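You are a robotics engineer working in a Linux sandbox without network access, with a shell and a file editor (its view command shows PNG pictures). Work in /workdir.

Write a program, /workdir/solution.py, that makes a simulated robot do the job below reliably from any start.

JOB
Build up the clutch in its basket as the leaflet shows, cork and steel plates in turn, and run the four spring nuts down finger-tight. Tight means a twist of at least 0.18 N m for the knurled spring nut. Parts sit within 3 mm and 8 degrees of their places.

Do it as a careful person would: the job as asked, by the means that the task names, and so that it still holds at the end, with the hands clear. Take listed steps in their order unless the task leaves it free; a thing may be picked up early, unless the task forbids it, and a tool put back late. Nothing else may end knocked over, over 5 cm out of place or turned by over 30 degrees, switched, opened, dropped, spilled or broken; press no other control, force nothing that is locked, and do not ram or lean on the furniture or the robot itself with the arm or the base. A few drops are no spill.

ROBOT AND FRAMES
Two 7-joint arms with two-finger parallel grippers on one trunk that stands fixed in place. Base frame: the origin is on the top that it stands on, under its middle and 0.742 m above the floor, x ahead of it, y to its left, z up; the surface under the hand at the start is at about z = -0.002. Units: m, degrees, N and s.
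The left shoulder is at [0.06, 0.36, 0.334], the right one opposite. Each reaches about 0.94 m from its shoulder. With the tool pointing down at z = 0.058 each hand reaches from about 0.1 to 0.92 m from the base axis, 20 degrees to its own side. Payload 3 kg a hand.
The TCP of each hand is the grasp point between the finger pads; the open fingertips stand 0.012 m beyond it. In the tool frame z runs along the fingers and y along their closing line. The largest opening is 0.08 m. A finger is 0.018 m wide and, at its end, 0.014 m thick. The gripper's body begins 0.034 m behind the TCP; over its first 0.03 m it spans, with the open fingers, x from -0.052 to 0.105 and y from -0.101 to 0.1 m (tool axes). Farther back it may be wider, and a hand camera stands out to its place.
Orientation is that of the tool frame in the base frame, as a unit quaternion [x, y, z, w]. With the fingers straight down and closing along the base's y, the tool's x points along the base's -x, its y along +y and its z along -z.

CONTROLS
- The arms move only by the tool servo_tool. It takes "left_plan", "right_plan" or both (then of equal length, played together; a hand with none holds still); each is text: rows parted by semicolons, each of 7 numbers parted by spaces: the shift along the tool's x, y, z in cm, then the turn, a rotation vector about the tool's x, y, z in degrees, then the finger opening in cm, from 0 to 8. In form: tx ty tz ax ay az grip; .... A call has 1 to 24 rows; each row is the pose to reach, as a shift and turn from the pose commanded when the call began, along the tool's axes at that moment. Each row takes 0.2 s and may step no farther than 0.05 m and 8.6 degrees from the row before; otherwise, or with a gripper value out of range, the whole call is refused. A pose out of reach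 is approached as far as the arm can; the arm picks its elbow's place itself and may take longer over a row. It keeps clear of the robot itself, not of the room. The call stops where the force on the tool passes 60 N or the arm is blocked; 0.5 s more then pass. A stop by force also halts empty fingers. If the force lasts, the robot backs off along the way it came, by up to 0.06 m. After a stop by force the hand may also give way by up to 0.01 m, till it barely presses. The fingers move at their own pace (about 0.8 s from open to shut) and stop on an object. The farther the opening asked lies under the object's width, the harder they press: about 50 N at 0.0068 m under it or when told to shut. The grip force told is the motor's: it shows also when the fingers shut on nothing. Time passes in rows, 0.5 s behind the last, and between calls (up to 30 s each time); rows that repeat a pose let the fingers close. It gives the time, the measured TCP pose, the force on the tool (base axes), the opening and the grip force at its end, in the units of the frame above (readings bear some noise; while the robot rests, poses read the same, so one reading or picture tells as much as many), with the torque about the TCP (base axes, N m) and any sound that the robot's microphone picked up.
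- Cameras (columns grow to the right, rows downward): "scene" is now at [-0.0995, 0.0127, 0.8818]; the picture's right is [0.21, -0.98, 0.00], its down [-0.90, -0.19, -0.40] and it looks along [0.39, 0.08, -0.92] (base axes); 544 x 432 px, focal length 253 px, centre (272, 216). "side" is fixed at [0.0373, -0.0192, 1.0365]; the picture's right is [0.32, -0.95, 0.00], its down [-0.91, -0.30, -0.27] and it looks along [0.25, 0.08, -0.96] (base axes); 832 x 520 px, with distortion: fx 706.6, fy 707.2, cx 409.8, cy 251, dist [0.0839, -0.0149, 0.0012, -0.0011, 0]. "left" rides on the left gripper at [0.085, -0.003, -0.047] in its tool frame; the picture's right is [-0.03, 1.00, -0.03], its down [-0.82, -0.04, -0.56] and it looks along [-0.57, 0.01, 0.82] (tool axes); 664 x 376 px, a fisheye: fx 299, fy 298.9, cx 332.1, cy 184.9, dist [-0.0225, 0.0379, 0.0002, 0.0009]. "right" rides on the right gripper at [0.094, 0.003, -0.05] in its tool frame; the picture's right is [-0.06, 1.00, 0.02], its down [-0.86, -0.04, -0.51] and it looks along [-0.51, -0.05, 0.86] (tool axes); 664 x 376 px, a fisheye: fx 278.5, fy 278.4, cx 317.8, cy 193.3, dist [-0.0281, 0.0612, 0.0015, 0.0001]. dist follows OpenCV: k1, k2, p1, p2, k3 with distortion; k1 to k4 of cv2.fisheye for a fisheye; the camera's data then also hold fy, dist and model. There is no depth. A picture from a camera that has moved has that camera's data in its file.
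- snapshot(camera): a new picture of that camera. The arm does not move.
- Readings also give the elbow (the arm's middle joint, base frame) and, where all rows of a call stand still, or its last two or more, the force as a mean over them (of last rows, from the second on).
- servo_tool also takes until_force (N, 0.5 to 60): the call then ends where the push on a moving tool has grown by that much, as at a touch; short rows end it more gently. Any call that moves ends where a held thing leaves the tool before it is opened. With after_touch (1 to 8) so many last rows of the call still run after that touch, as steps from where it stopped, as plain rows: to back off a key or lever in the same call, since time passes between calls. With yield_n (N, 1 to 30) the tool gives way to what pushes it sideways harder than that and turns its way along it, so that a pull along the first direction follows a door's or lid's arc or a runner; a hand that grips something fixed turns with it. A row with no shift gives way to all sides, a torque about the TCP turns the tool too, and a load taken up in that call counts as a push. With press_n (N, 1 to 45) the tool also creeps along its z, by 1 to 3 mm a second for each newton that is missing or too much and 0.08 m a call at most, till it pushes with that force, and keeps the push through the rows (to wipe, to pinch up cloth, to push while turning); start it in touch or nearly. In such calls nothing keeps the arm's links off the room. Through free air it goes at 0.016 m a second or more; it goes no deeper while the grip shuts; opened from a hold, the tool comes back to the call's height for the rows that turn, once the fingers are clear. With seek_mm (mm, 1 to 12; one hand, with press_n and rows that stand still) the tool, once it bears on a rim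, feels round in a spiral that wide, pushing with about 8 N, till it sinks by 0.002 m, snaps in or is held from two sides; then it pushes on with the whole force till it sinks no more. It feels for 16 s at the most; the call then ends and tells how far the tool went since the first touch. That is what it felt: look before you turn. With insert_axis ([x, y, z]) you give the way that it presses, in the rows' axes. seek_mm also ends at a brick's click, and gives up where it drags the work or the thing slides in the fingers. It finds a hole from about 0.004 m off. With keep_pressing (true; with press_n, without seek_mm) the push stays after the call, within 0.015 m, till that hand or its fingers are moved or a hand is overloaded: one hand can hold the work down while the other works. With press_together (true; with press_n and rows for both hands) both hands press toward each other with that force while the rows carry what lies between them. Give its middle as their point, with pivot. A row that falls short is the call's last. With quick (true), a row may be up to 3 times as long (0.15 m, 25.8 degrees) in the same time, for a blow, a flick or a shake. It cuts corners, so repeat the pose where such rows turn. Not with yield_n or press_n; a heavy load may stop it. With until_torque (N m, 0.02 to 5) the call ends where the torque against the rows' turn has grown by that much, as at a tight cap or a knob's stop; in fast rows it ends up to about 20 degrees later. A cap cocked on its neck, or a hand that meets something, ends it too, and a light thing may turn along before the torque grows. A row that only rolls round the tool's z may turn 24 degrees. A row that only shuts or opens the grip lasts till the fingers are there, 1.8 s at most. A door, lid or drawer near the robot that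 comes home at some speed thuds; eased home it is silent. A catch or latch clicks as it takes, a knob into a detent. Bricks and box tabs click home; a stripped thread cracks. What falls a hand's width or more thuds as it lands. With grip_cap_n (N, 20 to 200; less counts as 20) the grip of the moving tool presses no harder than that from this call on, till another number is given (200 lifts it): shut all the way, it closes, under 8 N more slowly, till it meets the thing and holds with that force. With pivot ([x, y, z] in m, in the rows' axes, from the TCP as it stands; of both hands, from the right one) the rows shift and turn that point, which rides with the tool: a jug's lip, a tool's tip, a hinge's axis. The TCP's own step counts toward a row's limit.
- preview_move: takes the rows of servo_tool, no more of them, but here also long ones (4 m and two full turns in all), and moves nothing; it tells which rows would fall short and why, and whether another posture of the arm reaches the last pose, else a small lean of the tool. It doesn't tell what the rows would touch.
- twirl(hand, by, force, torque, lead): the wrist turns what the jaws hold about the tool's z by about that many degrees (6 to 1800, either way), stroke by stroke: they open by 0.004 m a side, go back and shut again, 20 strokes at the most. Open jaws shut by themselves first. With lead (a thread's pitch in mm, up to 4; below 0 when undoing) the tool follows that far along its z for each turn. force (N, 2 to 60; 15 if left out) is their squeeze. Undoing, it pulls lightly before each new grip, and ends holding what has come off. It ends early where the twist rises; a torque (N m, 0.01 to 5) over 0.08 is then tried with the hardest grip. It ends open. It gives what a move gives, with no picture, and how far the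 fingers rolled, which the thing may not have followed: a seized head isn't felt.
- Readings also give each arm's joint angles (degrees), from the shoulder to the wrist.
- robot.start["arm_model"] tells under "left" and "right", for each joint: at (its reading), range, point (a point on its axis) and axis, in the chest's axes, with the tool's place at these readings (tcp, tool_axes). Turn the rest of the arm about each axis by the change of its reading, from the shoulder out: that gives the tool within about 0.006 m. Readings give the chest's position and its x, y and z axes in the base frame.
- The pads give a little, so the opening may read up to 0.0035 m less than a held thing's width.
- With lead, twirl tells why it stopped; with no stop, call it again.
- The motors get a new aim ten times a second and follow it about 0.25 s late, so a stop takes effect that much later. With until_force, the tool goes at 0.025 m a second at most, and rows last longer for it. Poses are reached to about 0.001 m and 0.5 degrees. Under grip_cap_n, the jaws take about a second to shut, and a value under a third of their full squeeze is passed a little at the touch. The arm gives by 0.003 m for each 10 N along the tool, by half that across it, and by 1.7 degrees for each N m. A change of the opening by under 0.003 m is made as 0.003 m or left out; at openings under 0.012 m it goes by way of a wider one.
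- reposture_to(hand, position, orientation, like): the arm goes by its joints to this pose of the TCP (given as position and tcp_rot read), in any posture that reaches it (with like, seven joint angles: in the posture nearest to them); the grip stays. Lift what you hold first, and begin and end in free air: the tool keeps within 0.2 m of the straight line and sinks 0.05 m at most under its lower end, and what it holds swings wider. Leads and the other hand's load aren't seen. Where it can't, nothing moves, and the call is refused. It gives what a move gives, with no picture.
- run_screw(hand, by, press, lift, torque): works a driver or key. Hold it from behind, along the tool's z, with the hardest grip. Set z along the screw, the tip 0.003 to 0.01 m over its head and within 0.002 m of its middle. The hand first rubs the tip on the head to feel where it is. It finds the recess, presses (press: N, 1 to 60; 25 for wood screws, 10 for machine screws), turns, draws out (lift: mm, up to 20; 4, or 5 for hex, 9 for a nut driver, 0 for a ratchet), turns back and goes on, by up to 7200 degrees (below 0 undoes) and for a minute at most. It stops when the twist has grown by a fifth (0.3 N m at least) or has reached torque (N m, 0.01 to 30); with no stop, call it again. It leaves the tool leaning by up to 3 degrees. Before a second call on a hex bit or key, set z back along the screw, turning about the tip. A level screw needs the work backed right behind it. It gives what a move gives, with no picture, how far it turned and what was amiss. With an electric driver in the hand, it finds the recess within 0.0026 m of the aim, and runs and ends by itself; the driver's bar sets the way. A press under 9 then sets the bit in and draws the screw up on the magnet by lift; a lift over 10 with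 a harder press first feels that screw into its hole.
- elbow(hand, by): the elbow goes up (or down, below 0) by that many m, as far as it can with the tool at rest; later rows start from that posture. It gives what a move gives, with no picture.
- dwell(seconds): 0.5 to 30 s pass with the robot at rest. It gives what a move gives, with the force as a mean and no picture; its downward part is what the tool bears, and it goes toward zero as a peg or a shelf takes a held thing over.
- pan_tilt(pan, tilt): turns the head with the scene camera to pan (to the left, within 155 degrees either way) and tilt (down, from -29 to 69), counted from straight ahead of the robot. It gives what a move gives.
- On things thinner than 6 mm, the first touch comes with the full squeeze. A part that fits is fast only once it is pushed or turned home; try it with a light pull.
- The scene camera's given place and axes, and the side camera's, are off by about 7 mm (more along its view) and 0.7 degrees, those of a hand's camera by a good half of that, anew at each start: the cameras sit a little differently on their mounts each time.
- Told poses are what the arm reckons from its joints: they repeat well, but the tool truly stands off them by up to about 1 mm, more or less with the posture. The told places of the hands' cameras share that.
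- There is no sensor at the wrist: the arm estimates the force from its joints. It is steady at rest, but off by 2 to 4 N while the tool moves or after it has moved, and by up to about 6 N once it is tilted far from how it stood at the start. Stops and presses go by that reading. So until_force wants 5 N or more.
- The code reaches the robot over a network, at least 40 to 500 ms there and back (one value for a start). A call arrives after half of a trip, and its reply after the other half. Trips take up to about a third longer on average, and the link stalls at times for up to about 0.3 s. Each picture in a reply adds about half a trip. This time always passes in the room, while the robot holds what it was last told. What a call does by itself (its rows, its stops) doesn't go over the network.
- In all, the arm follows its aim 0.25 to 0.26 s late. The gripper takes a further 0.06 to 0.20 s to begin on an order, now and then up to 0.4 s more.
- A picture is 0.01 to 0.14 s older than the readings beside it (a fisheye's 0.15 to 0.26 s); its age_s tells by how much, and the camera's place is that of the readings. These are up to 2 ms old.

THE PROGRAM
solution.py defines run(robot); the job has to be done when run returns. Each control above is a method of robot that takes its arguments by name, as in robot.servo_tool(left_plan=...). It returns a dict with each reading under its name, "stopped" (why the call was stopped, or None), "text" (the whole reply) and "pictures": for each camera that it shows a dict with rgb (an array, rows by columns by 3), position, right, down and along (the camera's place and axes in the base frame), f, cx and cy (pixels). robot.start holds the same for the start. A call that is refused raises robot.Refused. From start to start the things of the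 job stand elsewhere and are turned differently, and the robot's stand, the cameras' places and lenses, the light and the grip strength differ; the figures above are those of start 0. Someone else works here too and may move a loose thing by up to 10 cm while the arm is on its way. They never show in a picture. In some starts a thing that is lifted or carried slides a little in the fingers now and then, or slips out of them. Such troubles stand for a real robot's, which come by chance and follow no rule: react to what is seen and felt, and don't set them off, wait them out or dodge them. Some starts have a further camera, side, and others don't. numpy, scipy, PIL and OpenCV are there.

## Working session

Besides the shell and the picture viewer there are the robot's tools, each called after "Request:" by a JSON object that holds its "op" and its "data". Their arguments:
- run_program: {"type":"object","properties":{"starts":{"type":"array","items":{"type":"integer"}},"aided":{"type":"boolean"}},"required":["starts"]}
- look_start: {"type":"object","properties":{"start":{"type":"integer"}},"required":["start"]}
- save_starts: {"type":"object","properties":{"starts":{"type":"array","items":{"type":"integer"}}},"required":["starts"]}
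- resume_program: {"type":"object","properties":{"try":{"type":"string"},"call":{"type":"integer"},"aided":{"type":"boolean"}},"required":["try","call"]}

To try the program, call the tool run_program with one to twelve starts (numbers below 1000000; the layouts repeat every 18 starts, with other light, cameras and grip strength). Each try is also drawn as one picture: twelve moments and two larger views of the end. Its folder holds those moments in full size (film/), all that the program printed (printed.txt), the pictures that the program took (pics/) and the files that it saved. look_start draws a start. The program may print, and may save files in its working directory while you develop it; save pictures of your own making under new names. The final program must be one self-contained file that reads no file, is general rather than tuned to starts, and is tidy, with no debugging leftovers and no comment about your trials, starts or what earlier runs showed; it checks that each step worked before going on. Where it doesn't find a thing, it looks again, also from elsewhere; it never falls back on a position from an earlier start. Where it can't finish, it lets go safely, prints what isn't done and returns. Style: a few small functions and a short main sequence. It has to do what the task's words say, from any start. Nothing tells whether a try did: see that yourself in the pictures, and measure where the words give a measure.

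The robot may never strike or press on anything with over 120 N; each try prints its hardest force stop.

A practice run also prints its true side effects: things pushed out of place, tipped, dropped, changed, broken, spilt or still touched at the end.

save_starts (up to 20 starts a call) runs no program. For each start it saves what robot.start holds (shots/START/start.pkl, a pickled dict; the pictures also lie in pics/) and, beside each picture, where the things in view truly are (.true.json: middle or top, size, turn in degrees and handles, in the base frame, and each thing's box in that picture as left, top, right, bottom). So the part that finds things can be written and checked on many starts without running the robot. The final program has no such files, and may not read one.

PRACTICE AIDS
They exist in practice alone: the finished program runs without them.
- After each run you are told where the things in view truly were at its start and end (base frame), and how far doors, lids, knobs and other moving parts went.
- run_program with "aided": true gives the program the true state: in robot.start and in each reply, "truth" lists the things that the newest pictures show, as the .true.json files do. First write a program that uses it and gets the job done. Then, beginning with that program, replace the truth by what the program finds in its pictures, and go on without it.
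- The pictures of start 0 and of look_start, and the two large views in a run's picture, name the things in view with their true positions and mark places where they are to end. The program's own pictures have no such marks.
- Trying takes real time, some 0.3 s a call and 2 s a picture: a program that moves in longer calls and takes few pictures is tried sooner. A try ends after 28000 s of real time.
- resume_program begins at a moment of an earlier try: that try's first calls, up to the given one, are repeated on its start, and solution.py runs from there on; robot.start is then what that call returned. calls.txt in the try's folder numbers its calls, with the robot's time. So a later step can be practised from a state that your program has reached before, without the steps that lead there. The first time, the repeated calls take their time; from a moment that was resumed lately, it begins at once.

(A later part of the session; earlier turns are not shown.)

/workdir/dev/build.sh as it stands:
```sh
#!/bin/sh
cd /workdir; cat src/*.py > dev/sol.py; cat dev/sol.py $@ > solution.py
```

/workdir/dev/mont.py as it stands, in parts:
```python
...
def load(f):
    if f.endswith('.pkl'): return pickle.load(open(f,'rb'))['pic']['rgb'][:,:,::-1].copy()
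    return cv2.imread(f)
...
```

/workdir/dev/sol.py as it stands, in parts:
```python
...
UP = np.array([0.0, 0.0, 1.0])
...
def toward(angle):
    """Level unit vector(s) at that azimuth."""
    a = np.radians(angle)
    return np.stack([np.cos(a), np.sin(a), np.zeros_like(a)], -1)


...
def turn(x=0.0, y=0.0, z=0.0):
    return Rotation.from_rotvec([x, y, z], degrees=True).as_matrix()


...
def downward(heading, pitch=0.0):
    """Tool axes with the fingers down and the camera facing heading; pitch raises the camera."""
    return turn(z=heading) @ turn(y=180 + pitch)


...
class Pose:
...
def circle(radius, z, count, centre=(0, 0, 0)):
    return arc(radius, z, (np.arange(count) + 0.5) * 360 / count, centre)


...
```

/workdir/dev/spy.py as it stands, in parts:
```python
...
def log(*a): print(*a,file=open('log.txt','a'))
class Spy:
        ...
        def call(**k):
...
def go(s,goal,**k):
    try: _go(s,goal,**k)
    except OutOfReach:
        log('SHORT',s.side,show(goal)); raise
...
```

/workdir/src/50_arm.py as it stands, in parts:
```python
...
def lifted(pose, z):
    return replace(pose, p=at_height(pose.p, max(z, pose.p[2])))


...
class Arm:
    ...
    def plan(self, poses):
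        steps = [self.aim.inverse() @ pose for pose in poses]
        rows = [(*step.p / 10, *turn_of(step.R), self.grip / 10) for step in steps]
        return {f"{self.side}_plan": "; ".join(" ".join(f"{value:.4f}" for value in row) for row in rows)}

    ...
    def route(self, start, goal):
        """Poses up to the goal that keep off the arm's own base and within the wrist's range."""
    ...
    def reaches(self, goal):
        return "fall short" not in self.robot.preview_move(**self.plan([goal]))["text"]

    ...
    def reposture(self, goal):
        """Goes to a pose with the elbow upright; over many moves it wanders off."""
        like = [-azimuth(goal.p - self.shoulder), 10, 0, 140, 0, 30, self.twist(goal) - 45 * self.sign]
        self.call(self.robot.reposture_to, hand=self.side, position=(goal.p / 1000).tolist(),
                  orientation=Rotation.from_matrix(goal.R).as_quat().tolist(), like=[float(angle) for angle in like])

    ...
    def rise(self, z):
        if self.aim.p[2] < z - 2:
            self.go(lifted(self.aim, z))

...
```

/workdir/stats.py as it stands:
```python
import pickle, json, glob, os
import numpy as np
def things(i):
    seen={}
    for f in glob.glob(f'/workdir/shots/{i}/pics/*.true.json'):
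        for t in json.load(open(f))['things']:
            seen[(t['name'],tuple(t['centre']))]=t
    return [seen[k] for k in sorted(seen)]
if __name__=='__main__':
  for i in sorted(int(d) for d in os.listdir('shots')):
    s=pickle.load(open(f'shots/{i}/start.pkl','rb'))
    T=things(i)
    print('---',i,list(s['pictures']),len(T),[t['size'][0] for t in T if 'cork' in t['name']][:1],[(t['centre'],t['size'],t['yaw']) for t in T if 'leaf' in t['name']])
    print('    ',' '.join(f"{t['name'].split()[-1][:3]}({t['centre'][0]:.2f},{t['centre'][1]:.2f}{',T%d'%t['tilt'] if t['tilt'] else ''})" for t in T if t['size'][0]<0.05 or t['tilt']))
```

Request:
{"op": "run_program", "data": {"starts": [0,1,4], "aided": true}}

```text
start 0: the program ran to its end; ended at 794 s after 464 calls; force stops 0; side effects: none; picture: runs/017_start0/film.png
truly, at the start (base frame, m): cork-lined plate middle [0.244, 0.252, 0.019], turned -91.0 degrees; toothed steel plate middle [0.251, -0.239, 0.018], turned -81.0 degrees; cork-lined plate middle [0.251, 0.387, 0.019], turned -85.0 degrees; toothed steel plate middle [0.362, -0.244, 0.018], turned -106.0 degrees; cork-lined plate middle [0.385, 0.37, 0.019], turned -89.0 degrees; pressure plate middle [0.376, 0.251, 0.025], turned -94.0 degrees; brass thrust button middle [0.424, 0.056, 0.008], turned 25.0 degrees; clutch spring middle [0.315, 0.118, 0.008], turned 43.0 degrees; clutch spring middle [0.165, 0.083, 0.008], turned 96.0 degrees; clutch spring middle [0.407, -0.006, 0.008], turned 95.0 degrees; clutch spring middle [0.228, -0.325, 0.008], turned -78.0 degrees; knurled spring nut middle [0.386, 0.147, 0.004], turned 120.0 degrees; knurled spring nut middle [0.131, -0.199, 0.004], turned 5.0 degrees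; knurled spring nut middle [0.439, 0.12, 0.004], turned 47.0 degrees; knurled spring nut middle [0.373, -0.075, 0.018], turned -105.0 degrees; clutch pack leaflet middle [0.572, 0.084, 0.138], turned -91.0 degrees
truly, at the end (base frame, m): cork-lined plate middle [0.244, 0.252, 0.019], turned -91.0 degrees; toothed steel plate middle [0.251, -0.239, 0.018], turned -81.0 degrees; cork-lined plate middle [0.251, 0.387, 0.019], turned -85.0 degrees; toothed steel plate middle [0.362, -0.244, 0.018], turned -106.0 degrees; cork-lined plate middle [0.385, 0.37, 0.019], turned -89.0 degrees; pressure plate middle [0.376, 0.251, 0.025], turned -94.0 degrees; brass thrust button middle [0.424, 0.056, 0.008], turned 25.0 degrees; clutch spring middle [0.315, 0.118, 0.008], turned 43.0 degrees; clutch spring middle [0.165, 0.083, 0.008], turned 96.0 degrees; clutch spring middle [0.407, -0.006, 0.008], turned 95.0 degrees; clutch spring middle [0.228, -0.325, 0.008], turned -78.0 degrees; knurled spring nut middle [0.386, 0.147, 0.004], turned 120.0 degrees; knurled spring nut middle [0.131, -0.199, 0.004], turned 5.0 degrees; knurled spring nut middle [0.439, 0.12, 0.004], turned 47.0 degrees; knurled spring nut middle [0.373, -0.075, 0.018], turned -105.0 degrees; brass selector sleeve middle [0.329, -0.582, 0.005], turned -35.0 degrees
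TROUBLE cork plate [251.08 387.2   18.78] no hand gets there
TROUBLE spring nut [ 132.   -200.      3.75] no hand gets there
TROUBLE spring [ 228.   -324.      8.79] no hand gets there

start 1: the program ran to its end; ended at 657 s after 350 calls; force stops 0; side effects: none; picture: runs/017_start1/film.png
truly, at the start (base frame, m): cork-lined plate middle [0.242, 0.199, 0.019], turned -83.0 degrees; toothed steel plate middle [0.275, -0.298, 0.018], turned -84.0 degrees; cork-lined plate middle [0.243, 0.337, 0.019], turned -96.0 degrees; toothed steel plate middle [0.429, -0.289, 0.018], turned -94.0 degrees; cork-lined plate middle [0.368, 0.335, 0.019], turned -87.0 degrees; pressure plate middle [0.385, 0.188, 0.026], turned -78.0 degrees; brass thrust button middle [0.439, -0.046, 0.009], turned 6.0 degrees; clutch spring middle [0.342, 0.043, 0.009], turned 75.0 degrees; clutch spring middle [0.396, 0.112, 0.009], turned -18.0 degrees; clutch spring middle [0.294, -0.146, 0.024], turned -11.0 degrees; clutch spring middle [0.154, -0.119, 0.009], turned 170.0 degrees; knurled spring nut middle [0.419, -0.019, 0.004], turned 53.0 degrees; knurled spring nut middle [0.331, -0.071, 0.004], turned -32.0 degrees; knurled spring nut middle [0.514, -0.233, 0.004], turned 133.0 degrees; knurled spring nut middle [0.22, -0.074, 0.004], turned 179.0 degrees; clutch pack leaflet middle [0.579, 0.094, 0.122], turned -87.0 degrees
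truly, at the end (base frame, m): cork-lined plate middle [0.242, 0.199, 0.019], turned -83.0 degrees; toothed steel plate middle [0.275, -0.298, 0.018], turned -84.0 degrees; cork-lined plate middle [0.243, 0.337, 0.019], turned -96.0 degrees; toothed steel plate middle [0.429, -0.289, 0.018], turned -94.0 degrees; cork-lined plate middle [0.368, 0.335, 0.019], turned -87.0 degrees; pressure plate middle [0.385, 0.188, 0.026], turned -78.0 degrees; brass thrust button middle [0.439, -0.046, 0.009], turned 6.0 degrees; clutch spring middle [0.342, 0.043, 0.009], turned 75.0 degrees; clutch spring middle [0.396, 0.112, 0.009], turned -18.0 degrees; clutch spring middle [0.294, -0.146, 0.024], turned -11.0 degrees; clutch spring middle [0.154, -0.119, 0.009], turned 170.0 degrees; knurled spring nut middle [0.419, -0.019, 0.004], turned 53.0 degrees; knurled spring nut middle [0.331, -0.071, 0.004], turned -32.0 degrees; knurled spring nut middle [0.514, -0.233, 0.004], turned 133.0 degrees; knurled spring nut middle [0.145, -0.011, 0.004], turned 179.0 degrees; brass selector sleeve middle [0.315, -0.622, 0.007], turned -45.0 degrees
TROUBLE cork plate [242.25 336.65  19.58] no hand gets there

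start 4: the program ran to its end; ended at 606 s after 409 calls; force stops 0; side effects: none; picture: runs/017_start4/film.png
truly, at the start (base frame, m): cork-lined plate middle [0.301, 0.194, 0.017], turned -90.0 degrees; toothed steel plate middle [0.242, -0.297, 0.016], turned -92.0 degrees; cork-lined plate middle [0.305, 0.344, 0.017], turned -102.0 degrees; toothed steel plate middle [0.399, -0.316, 0.016], turned -109.0 degrees; cork-lined plate middle [0.445, 0.293, 0.017], turned -101.0 degrees; pressure plate middle [0.436, 0.174, 0.024], turned -101.0 degrees; brass thrust button middle [0.412, 0.026, 0.007], turned 7.0 degrees; clutch spring middle [0.243, -0.378, 0.007], turned -22.0 degrees; clutch spring middle [0.388, -0.23, 0.004], turned -6.0 degrees; clutch spring middle [0.287, -0.086, 0.007], turned -81.0 degrees; clutch spring middle [0.178, -0.049, 0.007], turned 180.0 degrees; knurled spring nut middle [0.163, -0.2, 0.002], turned -137.0 degrees; knurled spring nut middle [0.136, -0.16, 0.002], turned 74.0 degrees; knurled spring nut middle [0.155, 0.097, 0.002], turned 162.0 degrees; knurled spring nut middle [0.146, -0.003, 0.002], turned -6.0 degrees; clutch pack leaflet middle [0.604, -0.051, 0.135], turned -98.0 degrees
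truly, at the end (base frame, m): cork-lined plate middle [0.301, 0.194, 0.017], turned -90.0 degrees; toothed steel plate middle [0.242, -0.297, 0.016], turned -92.0 degrees; cork-lined plate middle [0.305, 0.344, 0.017], turned -102.0 degrees; toothed steel plate middle [0.399, -0.316, 0.016], turned -109.0 degrees; cork-lined plate middle [0.445, 0.293, 0.017], turned -101.0 degrees; pressure plate middle [0.436, 0.174, 0.024], turned -101.0 degrees; brass thrust button middle [0.412, 0.026, 0.007], turned 7.0 degrees; clutch spring middle [0.243, -0.378, 0.007], turned -22.0 degrees; clutch spring middle [0.388, -0.23, 0.004], turned -6.0 degrees; clutch spring middle [0.287, -0.086, 0.007], turned -81.0 degrees; clutch spring middle [0.178, -0.049, 0.007], turned 180.0 degrees; knurled spring nut middle [0.163, -0.2, 0.002], turned -137.0 degrees; knurled spring nut middle [0.136, -0.16, 0.002], turned 74.0 degrees; knurled spring nut middle [0.155, 0.097, 0.002], turned 162.0 degrees; knurled spring nut middle [0.146, -0.003, 0.002], turned -6.0 degrees; medium plain gear middle [0.127, -0.469, 0.006], turned -89.0 degrees
TROUBLE spring nut [ 164.   -202.      2.47] no hand gets there
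TROUBLE steel plate [ 242.06 -296.68   16.65] no hand gets there
TROUBLE spring [ 244.   -376.      7.54] no hand gets there
FAILED
```

```bash
cd /workdir/runs && tail -22 017_start4/log.txt | cut -c1-260; echo; head -120 017_start0/log.txt | grep -v ' pic ' | sed -e 's/F \[[^]]*\] Mz [-0-9.]*//' | cut -c1-220
```

```text
SHORT left [ 252.66 -381.    113.48] h150.0 ax[-0.  0.] s1.000
  #368 t605 servo l  [ 289.6 -354.4  115.1] h-149.6 [-0.03  0.11] F [0.0, 0.5, -1.7] Mz 0.07 w80.0 0.1 [ 33  81  76  68 -76  81 -51]  
TROUBLE no hand gets there
  #369 t606 servo l  [ 289.6 -354.4  115.1] h-149.6 [-0.03  0.11] F [0.0, 0.5, -1.7] Mz 0.07 w80.0 0.1 [ 33  81  76  68 -76  81 -51]  
SHORT left [ 289.6 -354.4  250. ] h-149.6 ax[0.11 0.03] s1.000
Traceback (most recent call last):
  File "solution.py", line 922, in run
    for a in b.arms: b.park(a)
                     ~~~~~~^^^
  File "solution.py", line 762, in park
    arm.rise(250 if self.basket else 400)
    ~~~~~~~~^^^^^^^^^^^^^^^^^^^^^^^^^^^^^
  File "solution.py", line 728, in rise
    self.go(lifted(self.aim, z))
    ~~~~~~~^^^^^^^^^^^^^^^^^^^^^
  File "solution.py", line 895, in go
    try: _go(s,goal,**k)
         ~~~^^^^^^^^^^^^
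  File "solution.py", line 704, in go
    raise OutOfReach(f"the {self.side} hand fell short")
<run_path>.OutOfReach: the left hand fell short


  #1 t1 servo l  [612.7 285.  400.5] h0.1 [-0.  0.]  w80.0 0.0 [  4  -1   4 109   0  72   8]  
  #2 t6 servo l  [270.1 620.6 380.4] h44.9 [0.02 0.26]  w80.0 0.0 [-26 -44 -21 148 -15  74   8]  
  #3 t7 servo r  [ 453.7 -171.3  400.3] h0.0 [0. 0.]  w80.0 0.1 [ 17 -22   8 131   3  70  23]  
  #4 t12 servo r  [ 269.3 -620.5  380. ] h-45.1 [0. 0.]  w80.0 0.0 [-18 -46 -27 148 -20  76  12]  
  #5 t15 servo r  [ 379.8 -319.3  249.4] h0.0 [ 0.11 22.26]  w80.0 0.0 [ 15 -20  -8 150   0  72   7]  
  #7 t19 servo r  [ 340.2 -200.2  220.4] h-70.0 [ 0.11 10.15]  w80.0 0.0 [ 16 -32  12 167  23  45  80]  
  #9 t22 servo r  [299.8 -80.1 249.6] h0.5 [ 0.05 14.82]  w80.0 0.1 [ 33 -19  12 150  16  61  34]  
  #11 t28 servo r  [330.1 -30.1 200.4] h150.1 [0.25 4.92]  w80.0 0.1 [ 46  -8   6 151  -6  37 -93]  
  #13 t31 servo r  [300.2  -0.3 220.3] h89.8 [0.24 0.08]  w80.0 0.1 [ 43 -10  13 148   3  42 -36]  
  #15 t34 servo r  [280.8 200.8 219.5] h90.1 [-0.09 10.14]  w80.0 0.2 [ 55  22  16 105 -10  64 -14]  
  #17 t38 servo r  [329.9 -30.1 160.2] h-0.1 [ -0.24 -14.93]  w80.0 0.1 [ 43  -4   8 156 -31  21  79]  
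  #19 t41 servo r  [279.7 -49.8 150.2] h45.0 [0.05 4.98]  w80.0 0.2 [ 53  -6   1 156   2  34   8]  
  #21 t44 servo r  [279.3 -49.7 149.3] h-45.3 [-0.03  4.98]  w80.0 0.1 [ 46  -8   8 160  13  27  88]  
  #23 t49 servo r  [280.  -50.2 400.4] h-45.1 [-0.04  4.98]  w80.0 0.0 [ 48 -33   4 140   7  72  94]  
  #24 t54 servo r  [ 269.3 -620.   380.3] h-45.2 [-0.17  0.19]  w80.0 0.0 [ 11 -63 -45 146 -39  89  32]  
  #25 t55 servo r  [ 269.6 -619.7  380.3] h-45.2 [0.04 0.11]  w80.0 0.1 [ 11 -63 -45 146 -39  89  32]  
  #26 t57 repos r  [ 269.7 -619.8  379.7] h-45.1 [0.04 0.11]  w80.0 0.1 [ -4 -53 -37 147 -29  81  22]  
  #27 t58 servo r  [ 270.9 -620.5  379.7] h-45.1 [0.09 0.21]  w80.0 0.1 [ -4 -52 -37 147 -29  81  22]  
  #28 t61 servo l  [379.8 319.5 249.6] h-0.2 [-0.31 22.15]  w80.0 0.1 [  5 -20   1 150   2  72   5]  
  #30 t65 servo l  [341.1 200.5 220. ] h70.2 [-0.03 10.22]  w80.0 0.0 [  8 -32  21 166  30  47  75]  
  #32 t68 servo l  [300.   79.9 249.1] h-0.1 [ 0.01 14.7 ]  w80.0 0.1 [ 24 -20  21 150  20  61  32]  
  #34 t74 servo l  [330.5  30.6 199.8] h-150.1 [0.23 4.93]  w80.0 0.0 [ 38  -9  15 150  -4  37 -95]  
  #36 t77 servo l  [299.6   0.1 220.5] h-90.0 [-0.32  0.  ]  w80.0 0.0 [ 36 -11  21 148   5  42 -38]  
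  #38 t80 servo l  [ 279.9 -199.8  219.8] h-90.1 [0.09 9.98]  w80.0 0.2 [ 45  23  27 105 -15  64 -11]  
  #40 t84 servo l  [330.1  30.5 160.2] h0.1 [  0.24 -15.17]  w80.0 0.0 [ 32  -4  19 156 -30  21  78]  
  #42 t87 servo l  [279.6  49.9 150.4] h-45.4 [-0.13  5.02]  w80.0 0.1 [ 44  -6  11 156   3  35   7]  
  #44 t91 servo l  [280.4  50.6 149.9] h45.2 [-0.11  5.05]  w80.0 0.1 [ 38  -8  17 160  16  28  86]  
basket [246.54  72.16  -2.29] h-0.9 ax[ 0. -0.] s1.007
===== cork plate [251.08 387.2   18.78] firstpic 19
  #46 t100 servo l  [279.6  50.6 249.8] h45.2 [-0.11  5.05]  w80.0 0.0 [ 40 -24  13 156  14  48  88]  
  #47 t105 servo l  [269.5 620.2 380.3] h44.9 [-0.15  0.06]  w80.0 0.1 [ -3 -53 -37 147 -30  81  22]  
  #48 t106 servo l  [269.8 619.9 380.1] h44.9 [-0.26  0.02]  w80.0 0.1 [ -3 -53 -37 147 -30  81  22]  
  #49 t108 repos l  [269.9 620.3 379.9] h44.9 [0.06 0.15]  w80.0 0.1 [-50 -41  -1 149   0  72  -6]  
  #50 t109 servo l  [269.9 620.3 379.9] h45.0 [-0.04  0.11]  w80.0 0.1 [-50 -41  -1 149   0  72  -6]  
  #51 t115 servo r  [263.   16.1 211.6] h97.5 [-0.01  0.16]  w80.0 0.1 [ 77 -10 -16 149  -4  40 -33]  
  #52 t120 servo r  [260.9 300.1 137.1] h160.5 [-0.15  0.49]  w80.0 0.0 [ 33  53  52  90 -47  61 -62]  
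SHORT right [261.08 387.2  114.26] h-180.0 ax[-0.  0.] s1.000
  #53 t121 servo r  [261.4 298.7 184.4] h160.5 [-0.09  0.13]  w80.0 0.1 [ 30  50  57  90 -45  65 -63]  
  #54 t124 servo r  [257.4 320.7 165.7] h129.8 [-0.  0.]  w80.0 0.0 [ 25  79  84  82 -78  85 -24]  
SHORT right [244.01 380.13 114.26] h45.0 ax[0. 0.] s1.000
  #55 t125 servo r  [257.1 320.7 184.3] h129.9 [-0.1   0.05]  w80.0 0.1 [ 25  77  85  82 -77  86 -24]  
  #56 t126 servo r  [256.2 323.6 180.7] h129.9 [-0.1   0.05]  w80.0 0.1 [ 25  78  84  81 -77  86 -24]  
SHORT right [258.16 380.13 114.26] h135.0 ax[-0.  0.] s1.000
  #57 t127 servo r  [256.6 323.2 184.1] h129.9 [0. 0.]  w80.0 0.1 [ 25  77  84  81 -76  86 -24]  
  #58 t129 servo r  [256.1 325.2 183. ] h126.9 [-0.  0.]  w80.0 0.2 [ 26  77  84  81 -76  86 -22]  
SHORT right [242.42 392.2  114.26] h-30.0 ax[ 0. -0.] s1.000
  #59 t130 servo r  [256.  325.4 184.1] h126.9 [-0.  0.]  w80.0 0.1 [ 26  77  84  81 -76  86 -22]  
  #60 t131 servo r  [256.  325.4 184. ] h126.9 [-0.  0.]  w80.0 0.1 [ 26  77  84  81 -76  86 -22]  
SHORT right [258.16 394.27 114.26] h-135.0 ax[-0. -0.] s1.000
  #61 t132 servo r  [256.  325.4 184. ] h126.9 [-0.  0.]  w80.0 0.1 [ 26  77  84  81 -76  86 -22]  
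  #62 t133 servo r  [256.  325.4 184. ] h126.9 [-0.  0.]  w80.0 0.0 [ 26  77  84  81 -76  86 -22]  
SHORT right [251.08 377.2  114.26] h90.0 ax[0. 0.] s1.000
  #63 t134 servo r  [256.  325.4 184. ] h126.9 [-0.  0.]  w80.0 0.0 [ 26  77  84  81 -76  86 -22]  
  #64 t136 servo r  [256.  325.4 184. ] h126.9 [-0.  0.]  w80.0 0.1 [ 26  77  84  81 -76  86 -22]  
SHORT right [241.42 384.61 114.26] h15.0 ax[0. 0.] s1.000
  #65 t136 servo r  [256.  325.4 185.2] h126.9 [-0.  0.]  w80.0 0.0 [ 26  77  84  81 -76  86 -22]  
  #66 t138 servo r  [256.  325.4 185. ] h127.4 [0. 0.]  w80.0 0.0 [ 26  77  84  81 -76  86 -22]  
SHORT right [251.08 397.2  114.26] h-90.0 ax[-0. -0.] s1.000
  #67 t139 servo r  [255.9 325.5 185. ] h127.4 [0. 0.]  w80.0 0.1 [ 26  77  84  81 -76  86 -22]  
  #68 t140 servo r  [256.  325.4 185. ] h127.4 [0. 0.]  w80.0 0.0 [ 26  77  84  81 -76  86 -22]  
SHORT right [260.74 384.61 114.26] h165.0 ax[-0.  0.] s1.000
  #69 t141 servo r  [255.9 325.5 185. ] h127.4 [0. 0.]  w80.0 0.1 [ 26  77  84  81 -76  86 -22]  
  #70 t142 servo r  [256.  325.4 185. ] h127.4 [0. 0.]  w80.0 0.1 [ 26  77  84  81 -76  86 -22]  
SHORT right [246.08 378.54 114.26] h60.0 ax[0. 0.] s1.000
  #71 t143 servo r  [256.  325.5 185. ] h127.4 [0. 0.]  w80.0 0.0 [ 26  77  84  81 -76  86 -22]  
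TROUBLE no hand gets there
===== cork plate [384.94 370.21  19.  ] firstpic 19
  #72 t145 servo r  [256.3 325.4 209.1] h127.4 [0. 0.]  w80.0 0.1 [ 26  75  85  80 -74  88 -23]  
SHORT right [256.   325.44 250.  ] h127.4 ax[-0.  0.] s1.000
  #73 t146 servo r  [256.3 325.4 208.9] h127.4 [0. 0.]  w80.0 0.1 [ 26  75  85  80 -74  88 -23]  
SHORT right [256.3 325.4 250. ] h127.4 ax[ 0. -0.] s1.000
  #74 t147 servo r  [256.2 325.4 208.9] h127.4 [0. 0.]  w80.0 0.0 [ 26  75  85  80 -74  88 -23]  
SHORT right [256.3 325.4 250. ] h127.4 ax[ 0. -0.] s1.000
  #75 t148 servo r  [256.3 325.4 208.9] h127.4 [0. 0.]  w80.0 0.0 [ 26  75  85  80 -74  88 -23]  
SHORT right [256.2 325.4 250. ] h127.4 ax[ 0. -0.] s1.000
  #76 t149 servo r  [256.2 325.4 208.9] h127.4 [0. 0.]  w80.0 0.1 [ 26  75  85  80 -74  88 -23]  
SHORT right [256.3 325.4 250. ] h127.4 ax[ 0. -0.] s1.000
  #77 t150 servo r  [256.3 325.4 208.9] h127.4 [0. 0.]  w80.0 0.1 [ 26  75  85  80 -74  88 -23]  
SHORT right [256.2 325.4 250. ] h127.4 ax[ 0. -0.] s1.000
  #78 t153 servo r  [379.9 361.6 114.3] h59.9 [-0.31  0.08]  w80.0 0.0 [ 38  84  74  48 -75  83  25]  
  #79 t154 servo r  [379.9 362.3 184.6] h60.1 [0.1  0.06]  w80.0 0.0 [ 39  80  79  46 -75  89  24]  
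  #80 t156 servo r  [379.7 362.3 250.7] h60.2 [ 0.06 -0.1 ]  w80.0 0.0 [ 44  75  78  38 -72  95  21]  
  #81 t162 servo r  [ 370.2 -275.   337.4] h-10.0 [-0.11  0.01]  w80.0 0.0 [-89  83 127 150 -54 101  77]  
  #82 t165 servo r  [ 270.3 -620.   381.2] h-45.0 [ 0.11 -0.04]  w80.0 0.0 [-146   86  131  142  -54  111   50]  
  #83 t167 servo r  [ 270.8 -619.5  380.7] h-44.9 [0.26 0.02]  w80.0 0.0 [-146   86  131  142  -54  111   50]  
  #84 t174 repos r  [ 269.6 -619.7  379.8] h-44.9 [0.26 0.02]  w80.0 0.1 [ -4 -53 -37 147 -29  81  22]  
  #85 t175 servo r  [ 270.5 -619.6  379.9] h-44.9 [-0.19 -0.17]  w80.0 0.1 [ -4 -53 -37 147 -29  80  22]  
  #86 t178 servo l  [376.  367.8 113.6] h15.2 [-0.36  0.07]  w80.0 0.1 [-22 -10  24 171  12  19   6]  
  #87 preview_move every row is in reach
  #89 t182 servo l  [381.  379.1 114.5] h-60.0 [-0.16 -0.04]  w80.0 0.0 [-11  -9   9 170   4  19 -66]  
  #90 preview_move every row is in reach
  #92 t186 servo l  [384.4 417.6 113.9] h1.5 [ 0.12 -0.11]  w29.1 0.0 [-22  -8  14 169   6  19 -13]  
  #93 preview_move every row is in reach
GRASP left [383.74 416.78  27.47] h1.5 ax[0. 0.] s1.000 24.449893458579652 24.449893458579652 1.0969500096279166
  #94 t189 servo l {'until_force': 12} [383.9 417.   55.7] h1.3 [ 0.12 -0.11]  w29.1 0.0 [-27   8  12 167 -16   6   3]  
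  #96 t191 servo l  [383.6 417.4 113.5] h1.4 [ 0.12 -0.11]  w29.1 0.1 [-30  -8  23 169  10  19 -16]  
===== cork plate [244.33 251.88  19.01] firstpic 22
  #97 t193 servo l  [383.7 416.4 250.3] h1.4 [ 0.12 -0.34]  w80.0 0.0 [-25 -35  17 164  12  50 -18]  
  #98 t196 servo l  [270.3 619.3 380.6] h45.0 [-0.  0.]  w80.0 0.0 [-53 -41   2 149   1  72  -7]  
```

```bash
cd /workdir && python - <<'E'
import pickle,numpy as np,cv2
from stats import things
s=pickle.load(open('shots/0/start.pkl','rb'))
m=s['arm_model']
for side in ('left','right'):
    print(side,{k:v for k,v in m[side].items() if k!='joints'})
    for j in m[side].get('joints',[]): print('  ',j)
im=np.full((700,1100,3),255,np.uint8); P=lambda x,y:(int(550-y),int(600-x))
for y in (-360,360):
    for r in (170,270): cv2.circle(im,P(60,y),r,(180,180,180))
cv2.circle(im,P(0,0),45,(0,0,0)); cv2.circle(im,P(0,0),130,(180,180,180))
for i in range(18):
    for t in things(i):
        x,y,z=np.array(t['centre'])*1000; n=t['name']
        c=(0,0,255) if 'clutch spring' in n else (0,160,200) if 'spring nut' in n else (0,128,0) if 'button' in n else (255,0,0) if 'plate' in n else None
        if c: cv2.circle(im,P(x,y),4,c,-1); cv2.putText(im,str(i),P(x,y-5),0,.35,c)
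cv2.imwrite('v/a.png',im)
E
```

```text
left {'at': [4.26, 1.52, 3.46, 115.72, -0.12, 62.78, 7.82], 'range': [[-164.0, 164.0], [-99.0, 99.0], [-164.0, 164.0], [6.0, 174.0], [-164.0, 164.0], [-33.0, 179.0], [-209.0, 119.0]], 'point': [[0.06, 0.36, 0.0], [0.06, 0.36, 0.0], [0.0683, 0.3594, 0.3159], [0.1501, 0.3483, 0.3137], [0.5258, 0.2972, 0.2114], [0.5258, 0.2972, 0.2114], [0.6129, 0.2853, 0.1043]], 'axis': [[0.0, 0.0, -1.0], [0.0743, 0.9972, 0.0], [-0.0264, 0.002, -0.9997], [0.1344, 0.9909, -0.0016], [-0.881, 0.1202, 0.4577], [0.1353, 0.9908, 0.0002], [0.0002, -0.0002, 1.0]], 'slides': [False, False, False, False, False, False, False], 'tcp': [0.6129, 0.2853, 0.0043], 'tool_axes': [[-1.0, -0.0007, 0.0002], [-0.0007, 1.0, 0.0002], [-0.0002, 0.0002, -1.0]]}
right {'at': [17.3, -16.35, 8.11, 142.55, 2.85, 53.71, 23.43], 'range': [[-164.0, 164.0], [-99.0, 99.0], [-164.0, 164.0], [6.0, 174.0], [-164.0, 164.0], [-33.0, 179.0], [-209.0, 119.0]], 'point': [[0.06, -0.36, 0.0], [0.06, -0.36, 0.0], [-0.0249, -0.3865, 0.3033], [0.0464, -0.352, 0.3262], [0.3735, -0.206, 0.1652], [0.3735, -0.206, 0.1652], [0.4542, -0.171, 0.0582]], 'axis': [[0.0, 0.0, 1.0], [-0.2974, 0.9548, 0.0], [-0.2688, -0.0837, 0.9595], [-0.4237, 0.9049, -0.0397], [0.7394, 0.3202, -0.5923], [-0.3971, 0.9178, 0.0004], [-0.0006, 0.0002, -1.0]], 'slides': [False, False, False, False, False, False, False], 'tcp': [0.4541, -0.171, -0.0418], 'tool_axes': [[-1.0, 0.0005, 0.0006], [0.0005, 1.0, 0.0002], [-0.0006, 0.0002, -1.0]]}
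```

View /workdir/v/a.png

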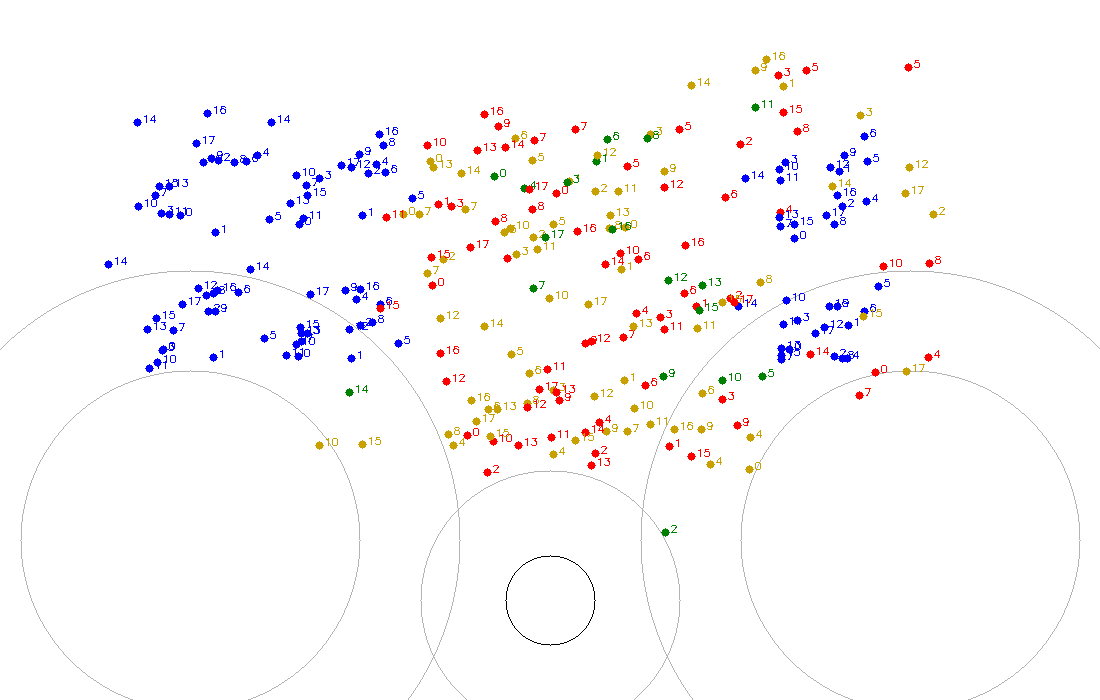

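```bash
cd /workdir && sed -i 's/like = \[-azimuth(goal.p - self.shoulder), 10, 0, 140, 0, 30, self.twist(goal) - 45 \* self.sign\]/like = [-self.sign * azimuth(goal.p - self.shoulder), 10, 0, 140, 0, 30, self.sign * self.twist(goal) - 45]/' src/50_arm.py && cat > dev/test6.py <<'E'
def run(robot):
    mode=0 if abs(robot.start['left_position'][0]-.6128)<1e-3 else 1
    L,R=Arm(robot,'left'),Arm(robot,'right')
    def code(t):
        if 'fall short' not in t: return '.'
        c='a' if 'other arm' in t else 'b' if "robot's body" in t else 'r'
        if c not in seen: seen.add(c); log(t)
        return c.upper() if 'another posture' in t else c
    seen=set()
    for A in (L,R): A.rise(400); A.go(A.rest)
    R.call(robot.reposture_to,hand='right',position=(R.rest.p/1000).tolist(),orientation=Rotation.from_matrix(R.rest.R).as_quat().tolist(),like=[15.,-63,-45,146,-39,89,32]); log('parked',R.joints)
    A=(L,R)[mode]
    G=Pose(np.array([350.,-50,150]),downward(0)); A.go(lifted(G,300)); A.reposture(lifted(G,250)); A.go(G); log(A.joints)
    for lean in ((0,),(0,15,30))[mode]:
      log('lean',lean)
      for r in (150,175,200,230,260):
        row=[]
        for az in (-15,0,20,40,60,75,90):
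            p=R.shoulder+r*toward(az)+15*UP; s=''
            for h in (range(0,360,45) if mode==0 else (az,az+90,az+180,az+270)):
                P=Pose(p,turn(*lean*toward(az+90))@downward(h))
                rows=A.route(A.aim,lifted(P,115)); rows=rows[::-1][::4][::-1]+[P]
                s+=code(robot.preview_move(**A.plan(rows))['text'])
            row.append(s)
        log(r,*row)
E
sh dev/build.sh dev/spy.py dev/test6.py
```

```text
(no output)
```

Request:
{"op": "run_program", "data": {"starts": [0,1], "aided": true}}

```text
start 0: the program ran to its end; ended at 108 s after 289 calls; force stops 0; side effects: none; picture: runs/018_start0/film.png
truly, at the start (base frame, m): cork-lined plate middle [0.244, 0.252, 0.019], turned -91.0 degrees; toothed steel plate middle [0.251, -0.239, 0.018], turned -81.0 degrees; cork-lined plate middle [0.251, 0.387, 0.019], turned -85.0 degrees; toothed steel plate middle [0.362, -0.244, 0.018], turned -106.0 degrees; cork-lined plate middle [0.385, 0.37, 0.019], turned -89.0 degrees; pressure plate middle [0.376, 0.251, 0.025], turned -94.0 degrees; brass thrust button middle [0.424, 0.056, 0.008], turned 25.0 degrees; clutch spring middle [0.315, 0.118, 0.008], turned 43.0 degrees; clutch spring middle [0.165, 0.083, 0.008], turned 96.0 degrees; clutch spring middle [0.407, -0.006, 0.008], turned 95.0 degrees; clutch spring middle [0.228, -0.325, 0.008], turned -78.0 degrees; knurled spring nut middle [0.386, 0.147, 0.004], turned 120.0 degrees; knurled spring nut middle [0.131, -0.199, 0.004], turned 5.0 degrees; knurled spring nut middle [0.439, 0.12, 0.004], turned 47.0 degrees; knurled spring nut middle [0.373, -0.075, 0.018], turned -105.0 degrees; clutch pack leaflet middle [0.572, 0.084, 0.138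], turned -91.0 degrees
truly, at the end (base frame, m): cork-lined plate middle [0.244, 0.252, 0.019], turned -91.0 degrees; toothed steel plate middle [0.251, -0.239, 0.018], turned -81.0 degrees; cork-lined plate middle [0.251, 0.387, 0.019], turned -85.0 degrees; toothed steel plate middle [0.362, -0.244, 0.018], turned -106.0 degrees; cork-lined plate middle [0.385, 0.37, 0.019], turned -89.0 degrees; pressure plate middle [0.376, 0.251, 0.025], turned -94.0 degrees; brass thrust button middle [0.424, 0.056, 0.008], turned 25.0 degrees; clutch spring middle [0.315, 0.118, 0.008], turned 43.0 degrees; clutch spring middle [0.165, 0.083, 0.008], turned 96.0 degrees; clutch spring middle [0.407, -0.006, 0.008], turned 95.0 degrees; clutch spring middle [0.228, -0.325, 0.008], turned -78.0 degrees; knurled spring nut middle [0.386, 0.147, 0.004], turned 120.0 degrees; knurled spring nut middle [0.131, -0.199, 0.004], turned 5.0 degrees; knurled spring nut middle [0.439, 0.12, 0.004], turned 47.0 degrees; knurled spring nut middle [0.373, -0.075, 0.018], turned -105.0 degrees; clutch pack leaflet middle [0.572, 0.084, 0.138], turned -91.0 degrees

start 1: the program ran to its end; ended at 198 s after 428 calls; force stops 0; side effects: none; picture: runs/018_start1/film.png
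truly, at the start (base frame, m): cork-lined plate middle [0.242, 0.199, 0.019], turned -83.0 degrees; toothed steel plate middle [0.275, -0.298, 0.018], turned -84.0 degrees; cork-lined plate middle [0.243, 0.337, 0.019], turned -96.0 degrees; toothed steel plate middle [0.429, -0.289, 0.018], turned -94.0 degrees; cork-lined plate middle [0.368, 0.335, 0.019], turned -87.0 degrees; pressure plate middle [0.385, 0.188, 0.026], turned -78.0 degrees; brass thrust button middle [0.439, -0.046, 0.009], turned 6.0 degrees; clutch spring middle [0.342, 0.043, 0.009], turned 75.0 degrees; clutch spring middle [0.396, 0.112, 0.009], turned -18.0 degrees; clutch spring middle [0.294, -0.146, 0.024], turned -11.0 degrees; clutch spring middle [0.154, -0.119, 0.009], turned 170.0 degrees; knurled spring nut middle [0.419, -0.019, 0.004], turned 53.0 degrees; knurled spring nut middle [0.331, -0.071, 0.004], turned -32.0 degrees; knurled spring nut middle [0.514, -0.233, 0.004], turned 133.0 degrees; knurled spring nut middle [0.22, -0.074, 0.004], turned 179.0 degrees; clutch pack leaflet middle [0.579, 0.094, 0.122], turned -87.0 degrees
truly, at the end (base frame, m): cork-lined plate middle [0.242, 0.199, 0.019], turned -83.0 degrees; toothed steel plate middle [0.275, -0.298, 0.018], turned -84.0 degrees; cork-lined plate middle [0.243, 0.337, 0.019], turned -96.0 degrees; toothed steel plate middle [0.429, -0.289, 0.018], turned -94.0 degrees; cork-lined plate middle [0.368, 0.335, 0.019], turned -87.0 degrees; pressure plate middle [0.385, 0.188, 0.026], turned -78.0 degrees; brass thrust button middle [0.439, -0.046, 0.009], turned 6.0 degrees; clutch spring middle [0.342, 0.043, 0.009], turned 75.0 degrees; clutch spring middle [0.396, 0.112, 0.009], turned -18.0 degrees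; clutch spring middle [0.294, -0.146, 0.024], turned -11.0 degrees; clutch spring middle [0.154, -0.119, 0.009], turned 170.0 degrees; knurled spring nut middle [0.419, -0.019, 0.004], turned 53.0 degrees; knurled spring nut middle [0.331, -0.071, 0.004], turned -32.0 degrees; knurled spring nut middle [0.514, -0.233, 0.004], turned 133.0 degrees; knurled spring nut middle [0.22, -0.074, 0.004], turned 179.0 degrees; clutch pack leaflet middle [0.579, 0.094, 0.122], turned -87.0 degrees
```

```bash
cd /workdir && cat runs/018_start*/log.txt
```

```text
parked [ 14.5 -66.3 -46.4 145.1 -41.5  91.8  34.9]
[ 53.2   9.5   1.6 137.   -0.8  33.4  55.4]
lean 0
left hand would fall short: row 4, 5 (row 4: the arm would meet the other arm; short by 0.089 m and 0.0 degrees; no clear posture reaches the last pose from here)
left hand would fall short: row 7, 8 (row 7: the arm would meet the robot's body; short by 0.051 m and 292.0 degrees; no clear posture reaches the last pose from here; it does with the tool turned by [-21.0, 21.0, 0.0] degrees about the base axes)
150 aaaabbaa aaaaaaab aabaaabb aabaabbb bababbbb babbbaab abbbaaaa
175 aaaaaaba aabAA.b. babaA.bb BabaA.bb bbbaa..b bbbbb..b bbbbbaAa
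200 babAa... bAbAA.b. b.bBA.b. .bBbA..b .bBbB..b b.bBb... bBbBb...
left hand would fall short: row 4, 5 (row 4: the arm is stretched; short by 0.012 m and 0.0 degrees; no clear posture reaches the last pose from here; it does with the tool turned by [-30.0, 0.0, 0.0] degrees about the base axes)
230 rabaarrr ..BBB... ..BBB... ..BBB... ..BBB... ..BBB... BBBBB...
260 rrbarrrr ..BBB... ..BBB... ..BBB... ..BBB... ..BBB... bbBBbb.b
parked [ 14.3 -66.4 -46.2 145.3 -41.7  91.6  35. ]
[ 44.6  -1.    2.4 151.8   0.   29.2  47. ]
lean 0
right hand would fall short: row 3, 4, 5 (row 3: the arm would meet the robot's body; short by 0.108 m and 4.0 degrees; no clear posture reaches the last pose from here)
right hand would fall short: row 4, 5, 6, 7 (row 4: joint 2, 4 at its end (1 is at the shoulder); short by 0.065 m and 28.0 degrees; no clear posture reaches the last pose from here; it does with the tool turned by [-7.0, 13.0, 0.0] degrees about the base axes)
150 bbrr rrrr rrrr rrrr rrrr rrrr rrrr
175 rrRr rrRr brRr rrRr rrRr rrRr rrRr
200 rrRr rrRr rrRr rrRr rrRr rrRr rrRr
230 RRBB BBBB RRRR RRRR RRRR RRRR RRRR
260 BBBB BBRB BBBB ..R. ..R. ..R. ..R.
lean 15
150 rrRr rrRr rrRr rrRr rrRr rrRr rrRr
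175 bbRb bbRb rrRr rrRr rrRr rrRr rrRr
200 BBRB BBBB BBBR RRRR R.RR R.RR ..r.
230 ..B. .... ..B. ..R. ..R. ..R. .brb
260 .... .... ..B. ..B. ..R. ..R. .brb
lean 30
150 bbRb bbRb bbRb bbRb bbRb bbRb bbRb
175 ..R. ..R. ..B. ..R. ..R. ..R. ..R.
200 ..R. .... ..B. ..R. ..R. ..R. .bR.
230 .... .... ..R. ..R. ..B. ..R. .bbb
260 .... .... ..R. ..B. ..B. ..B. bbbb
```

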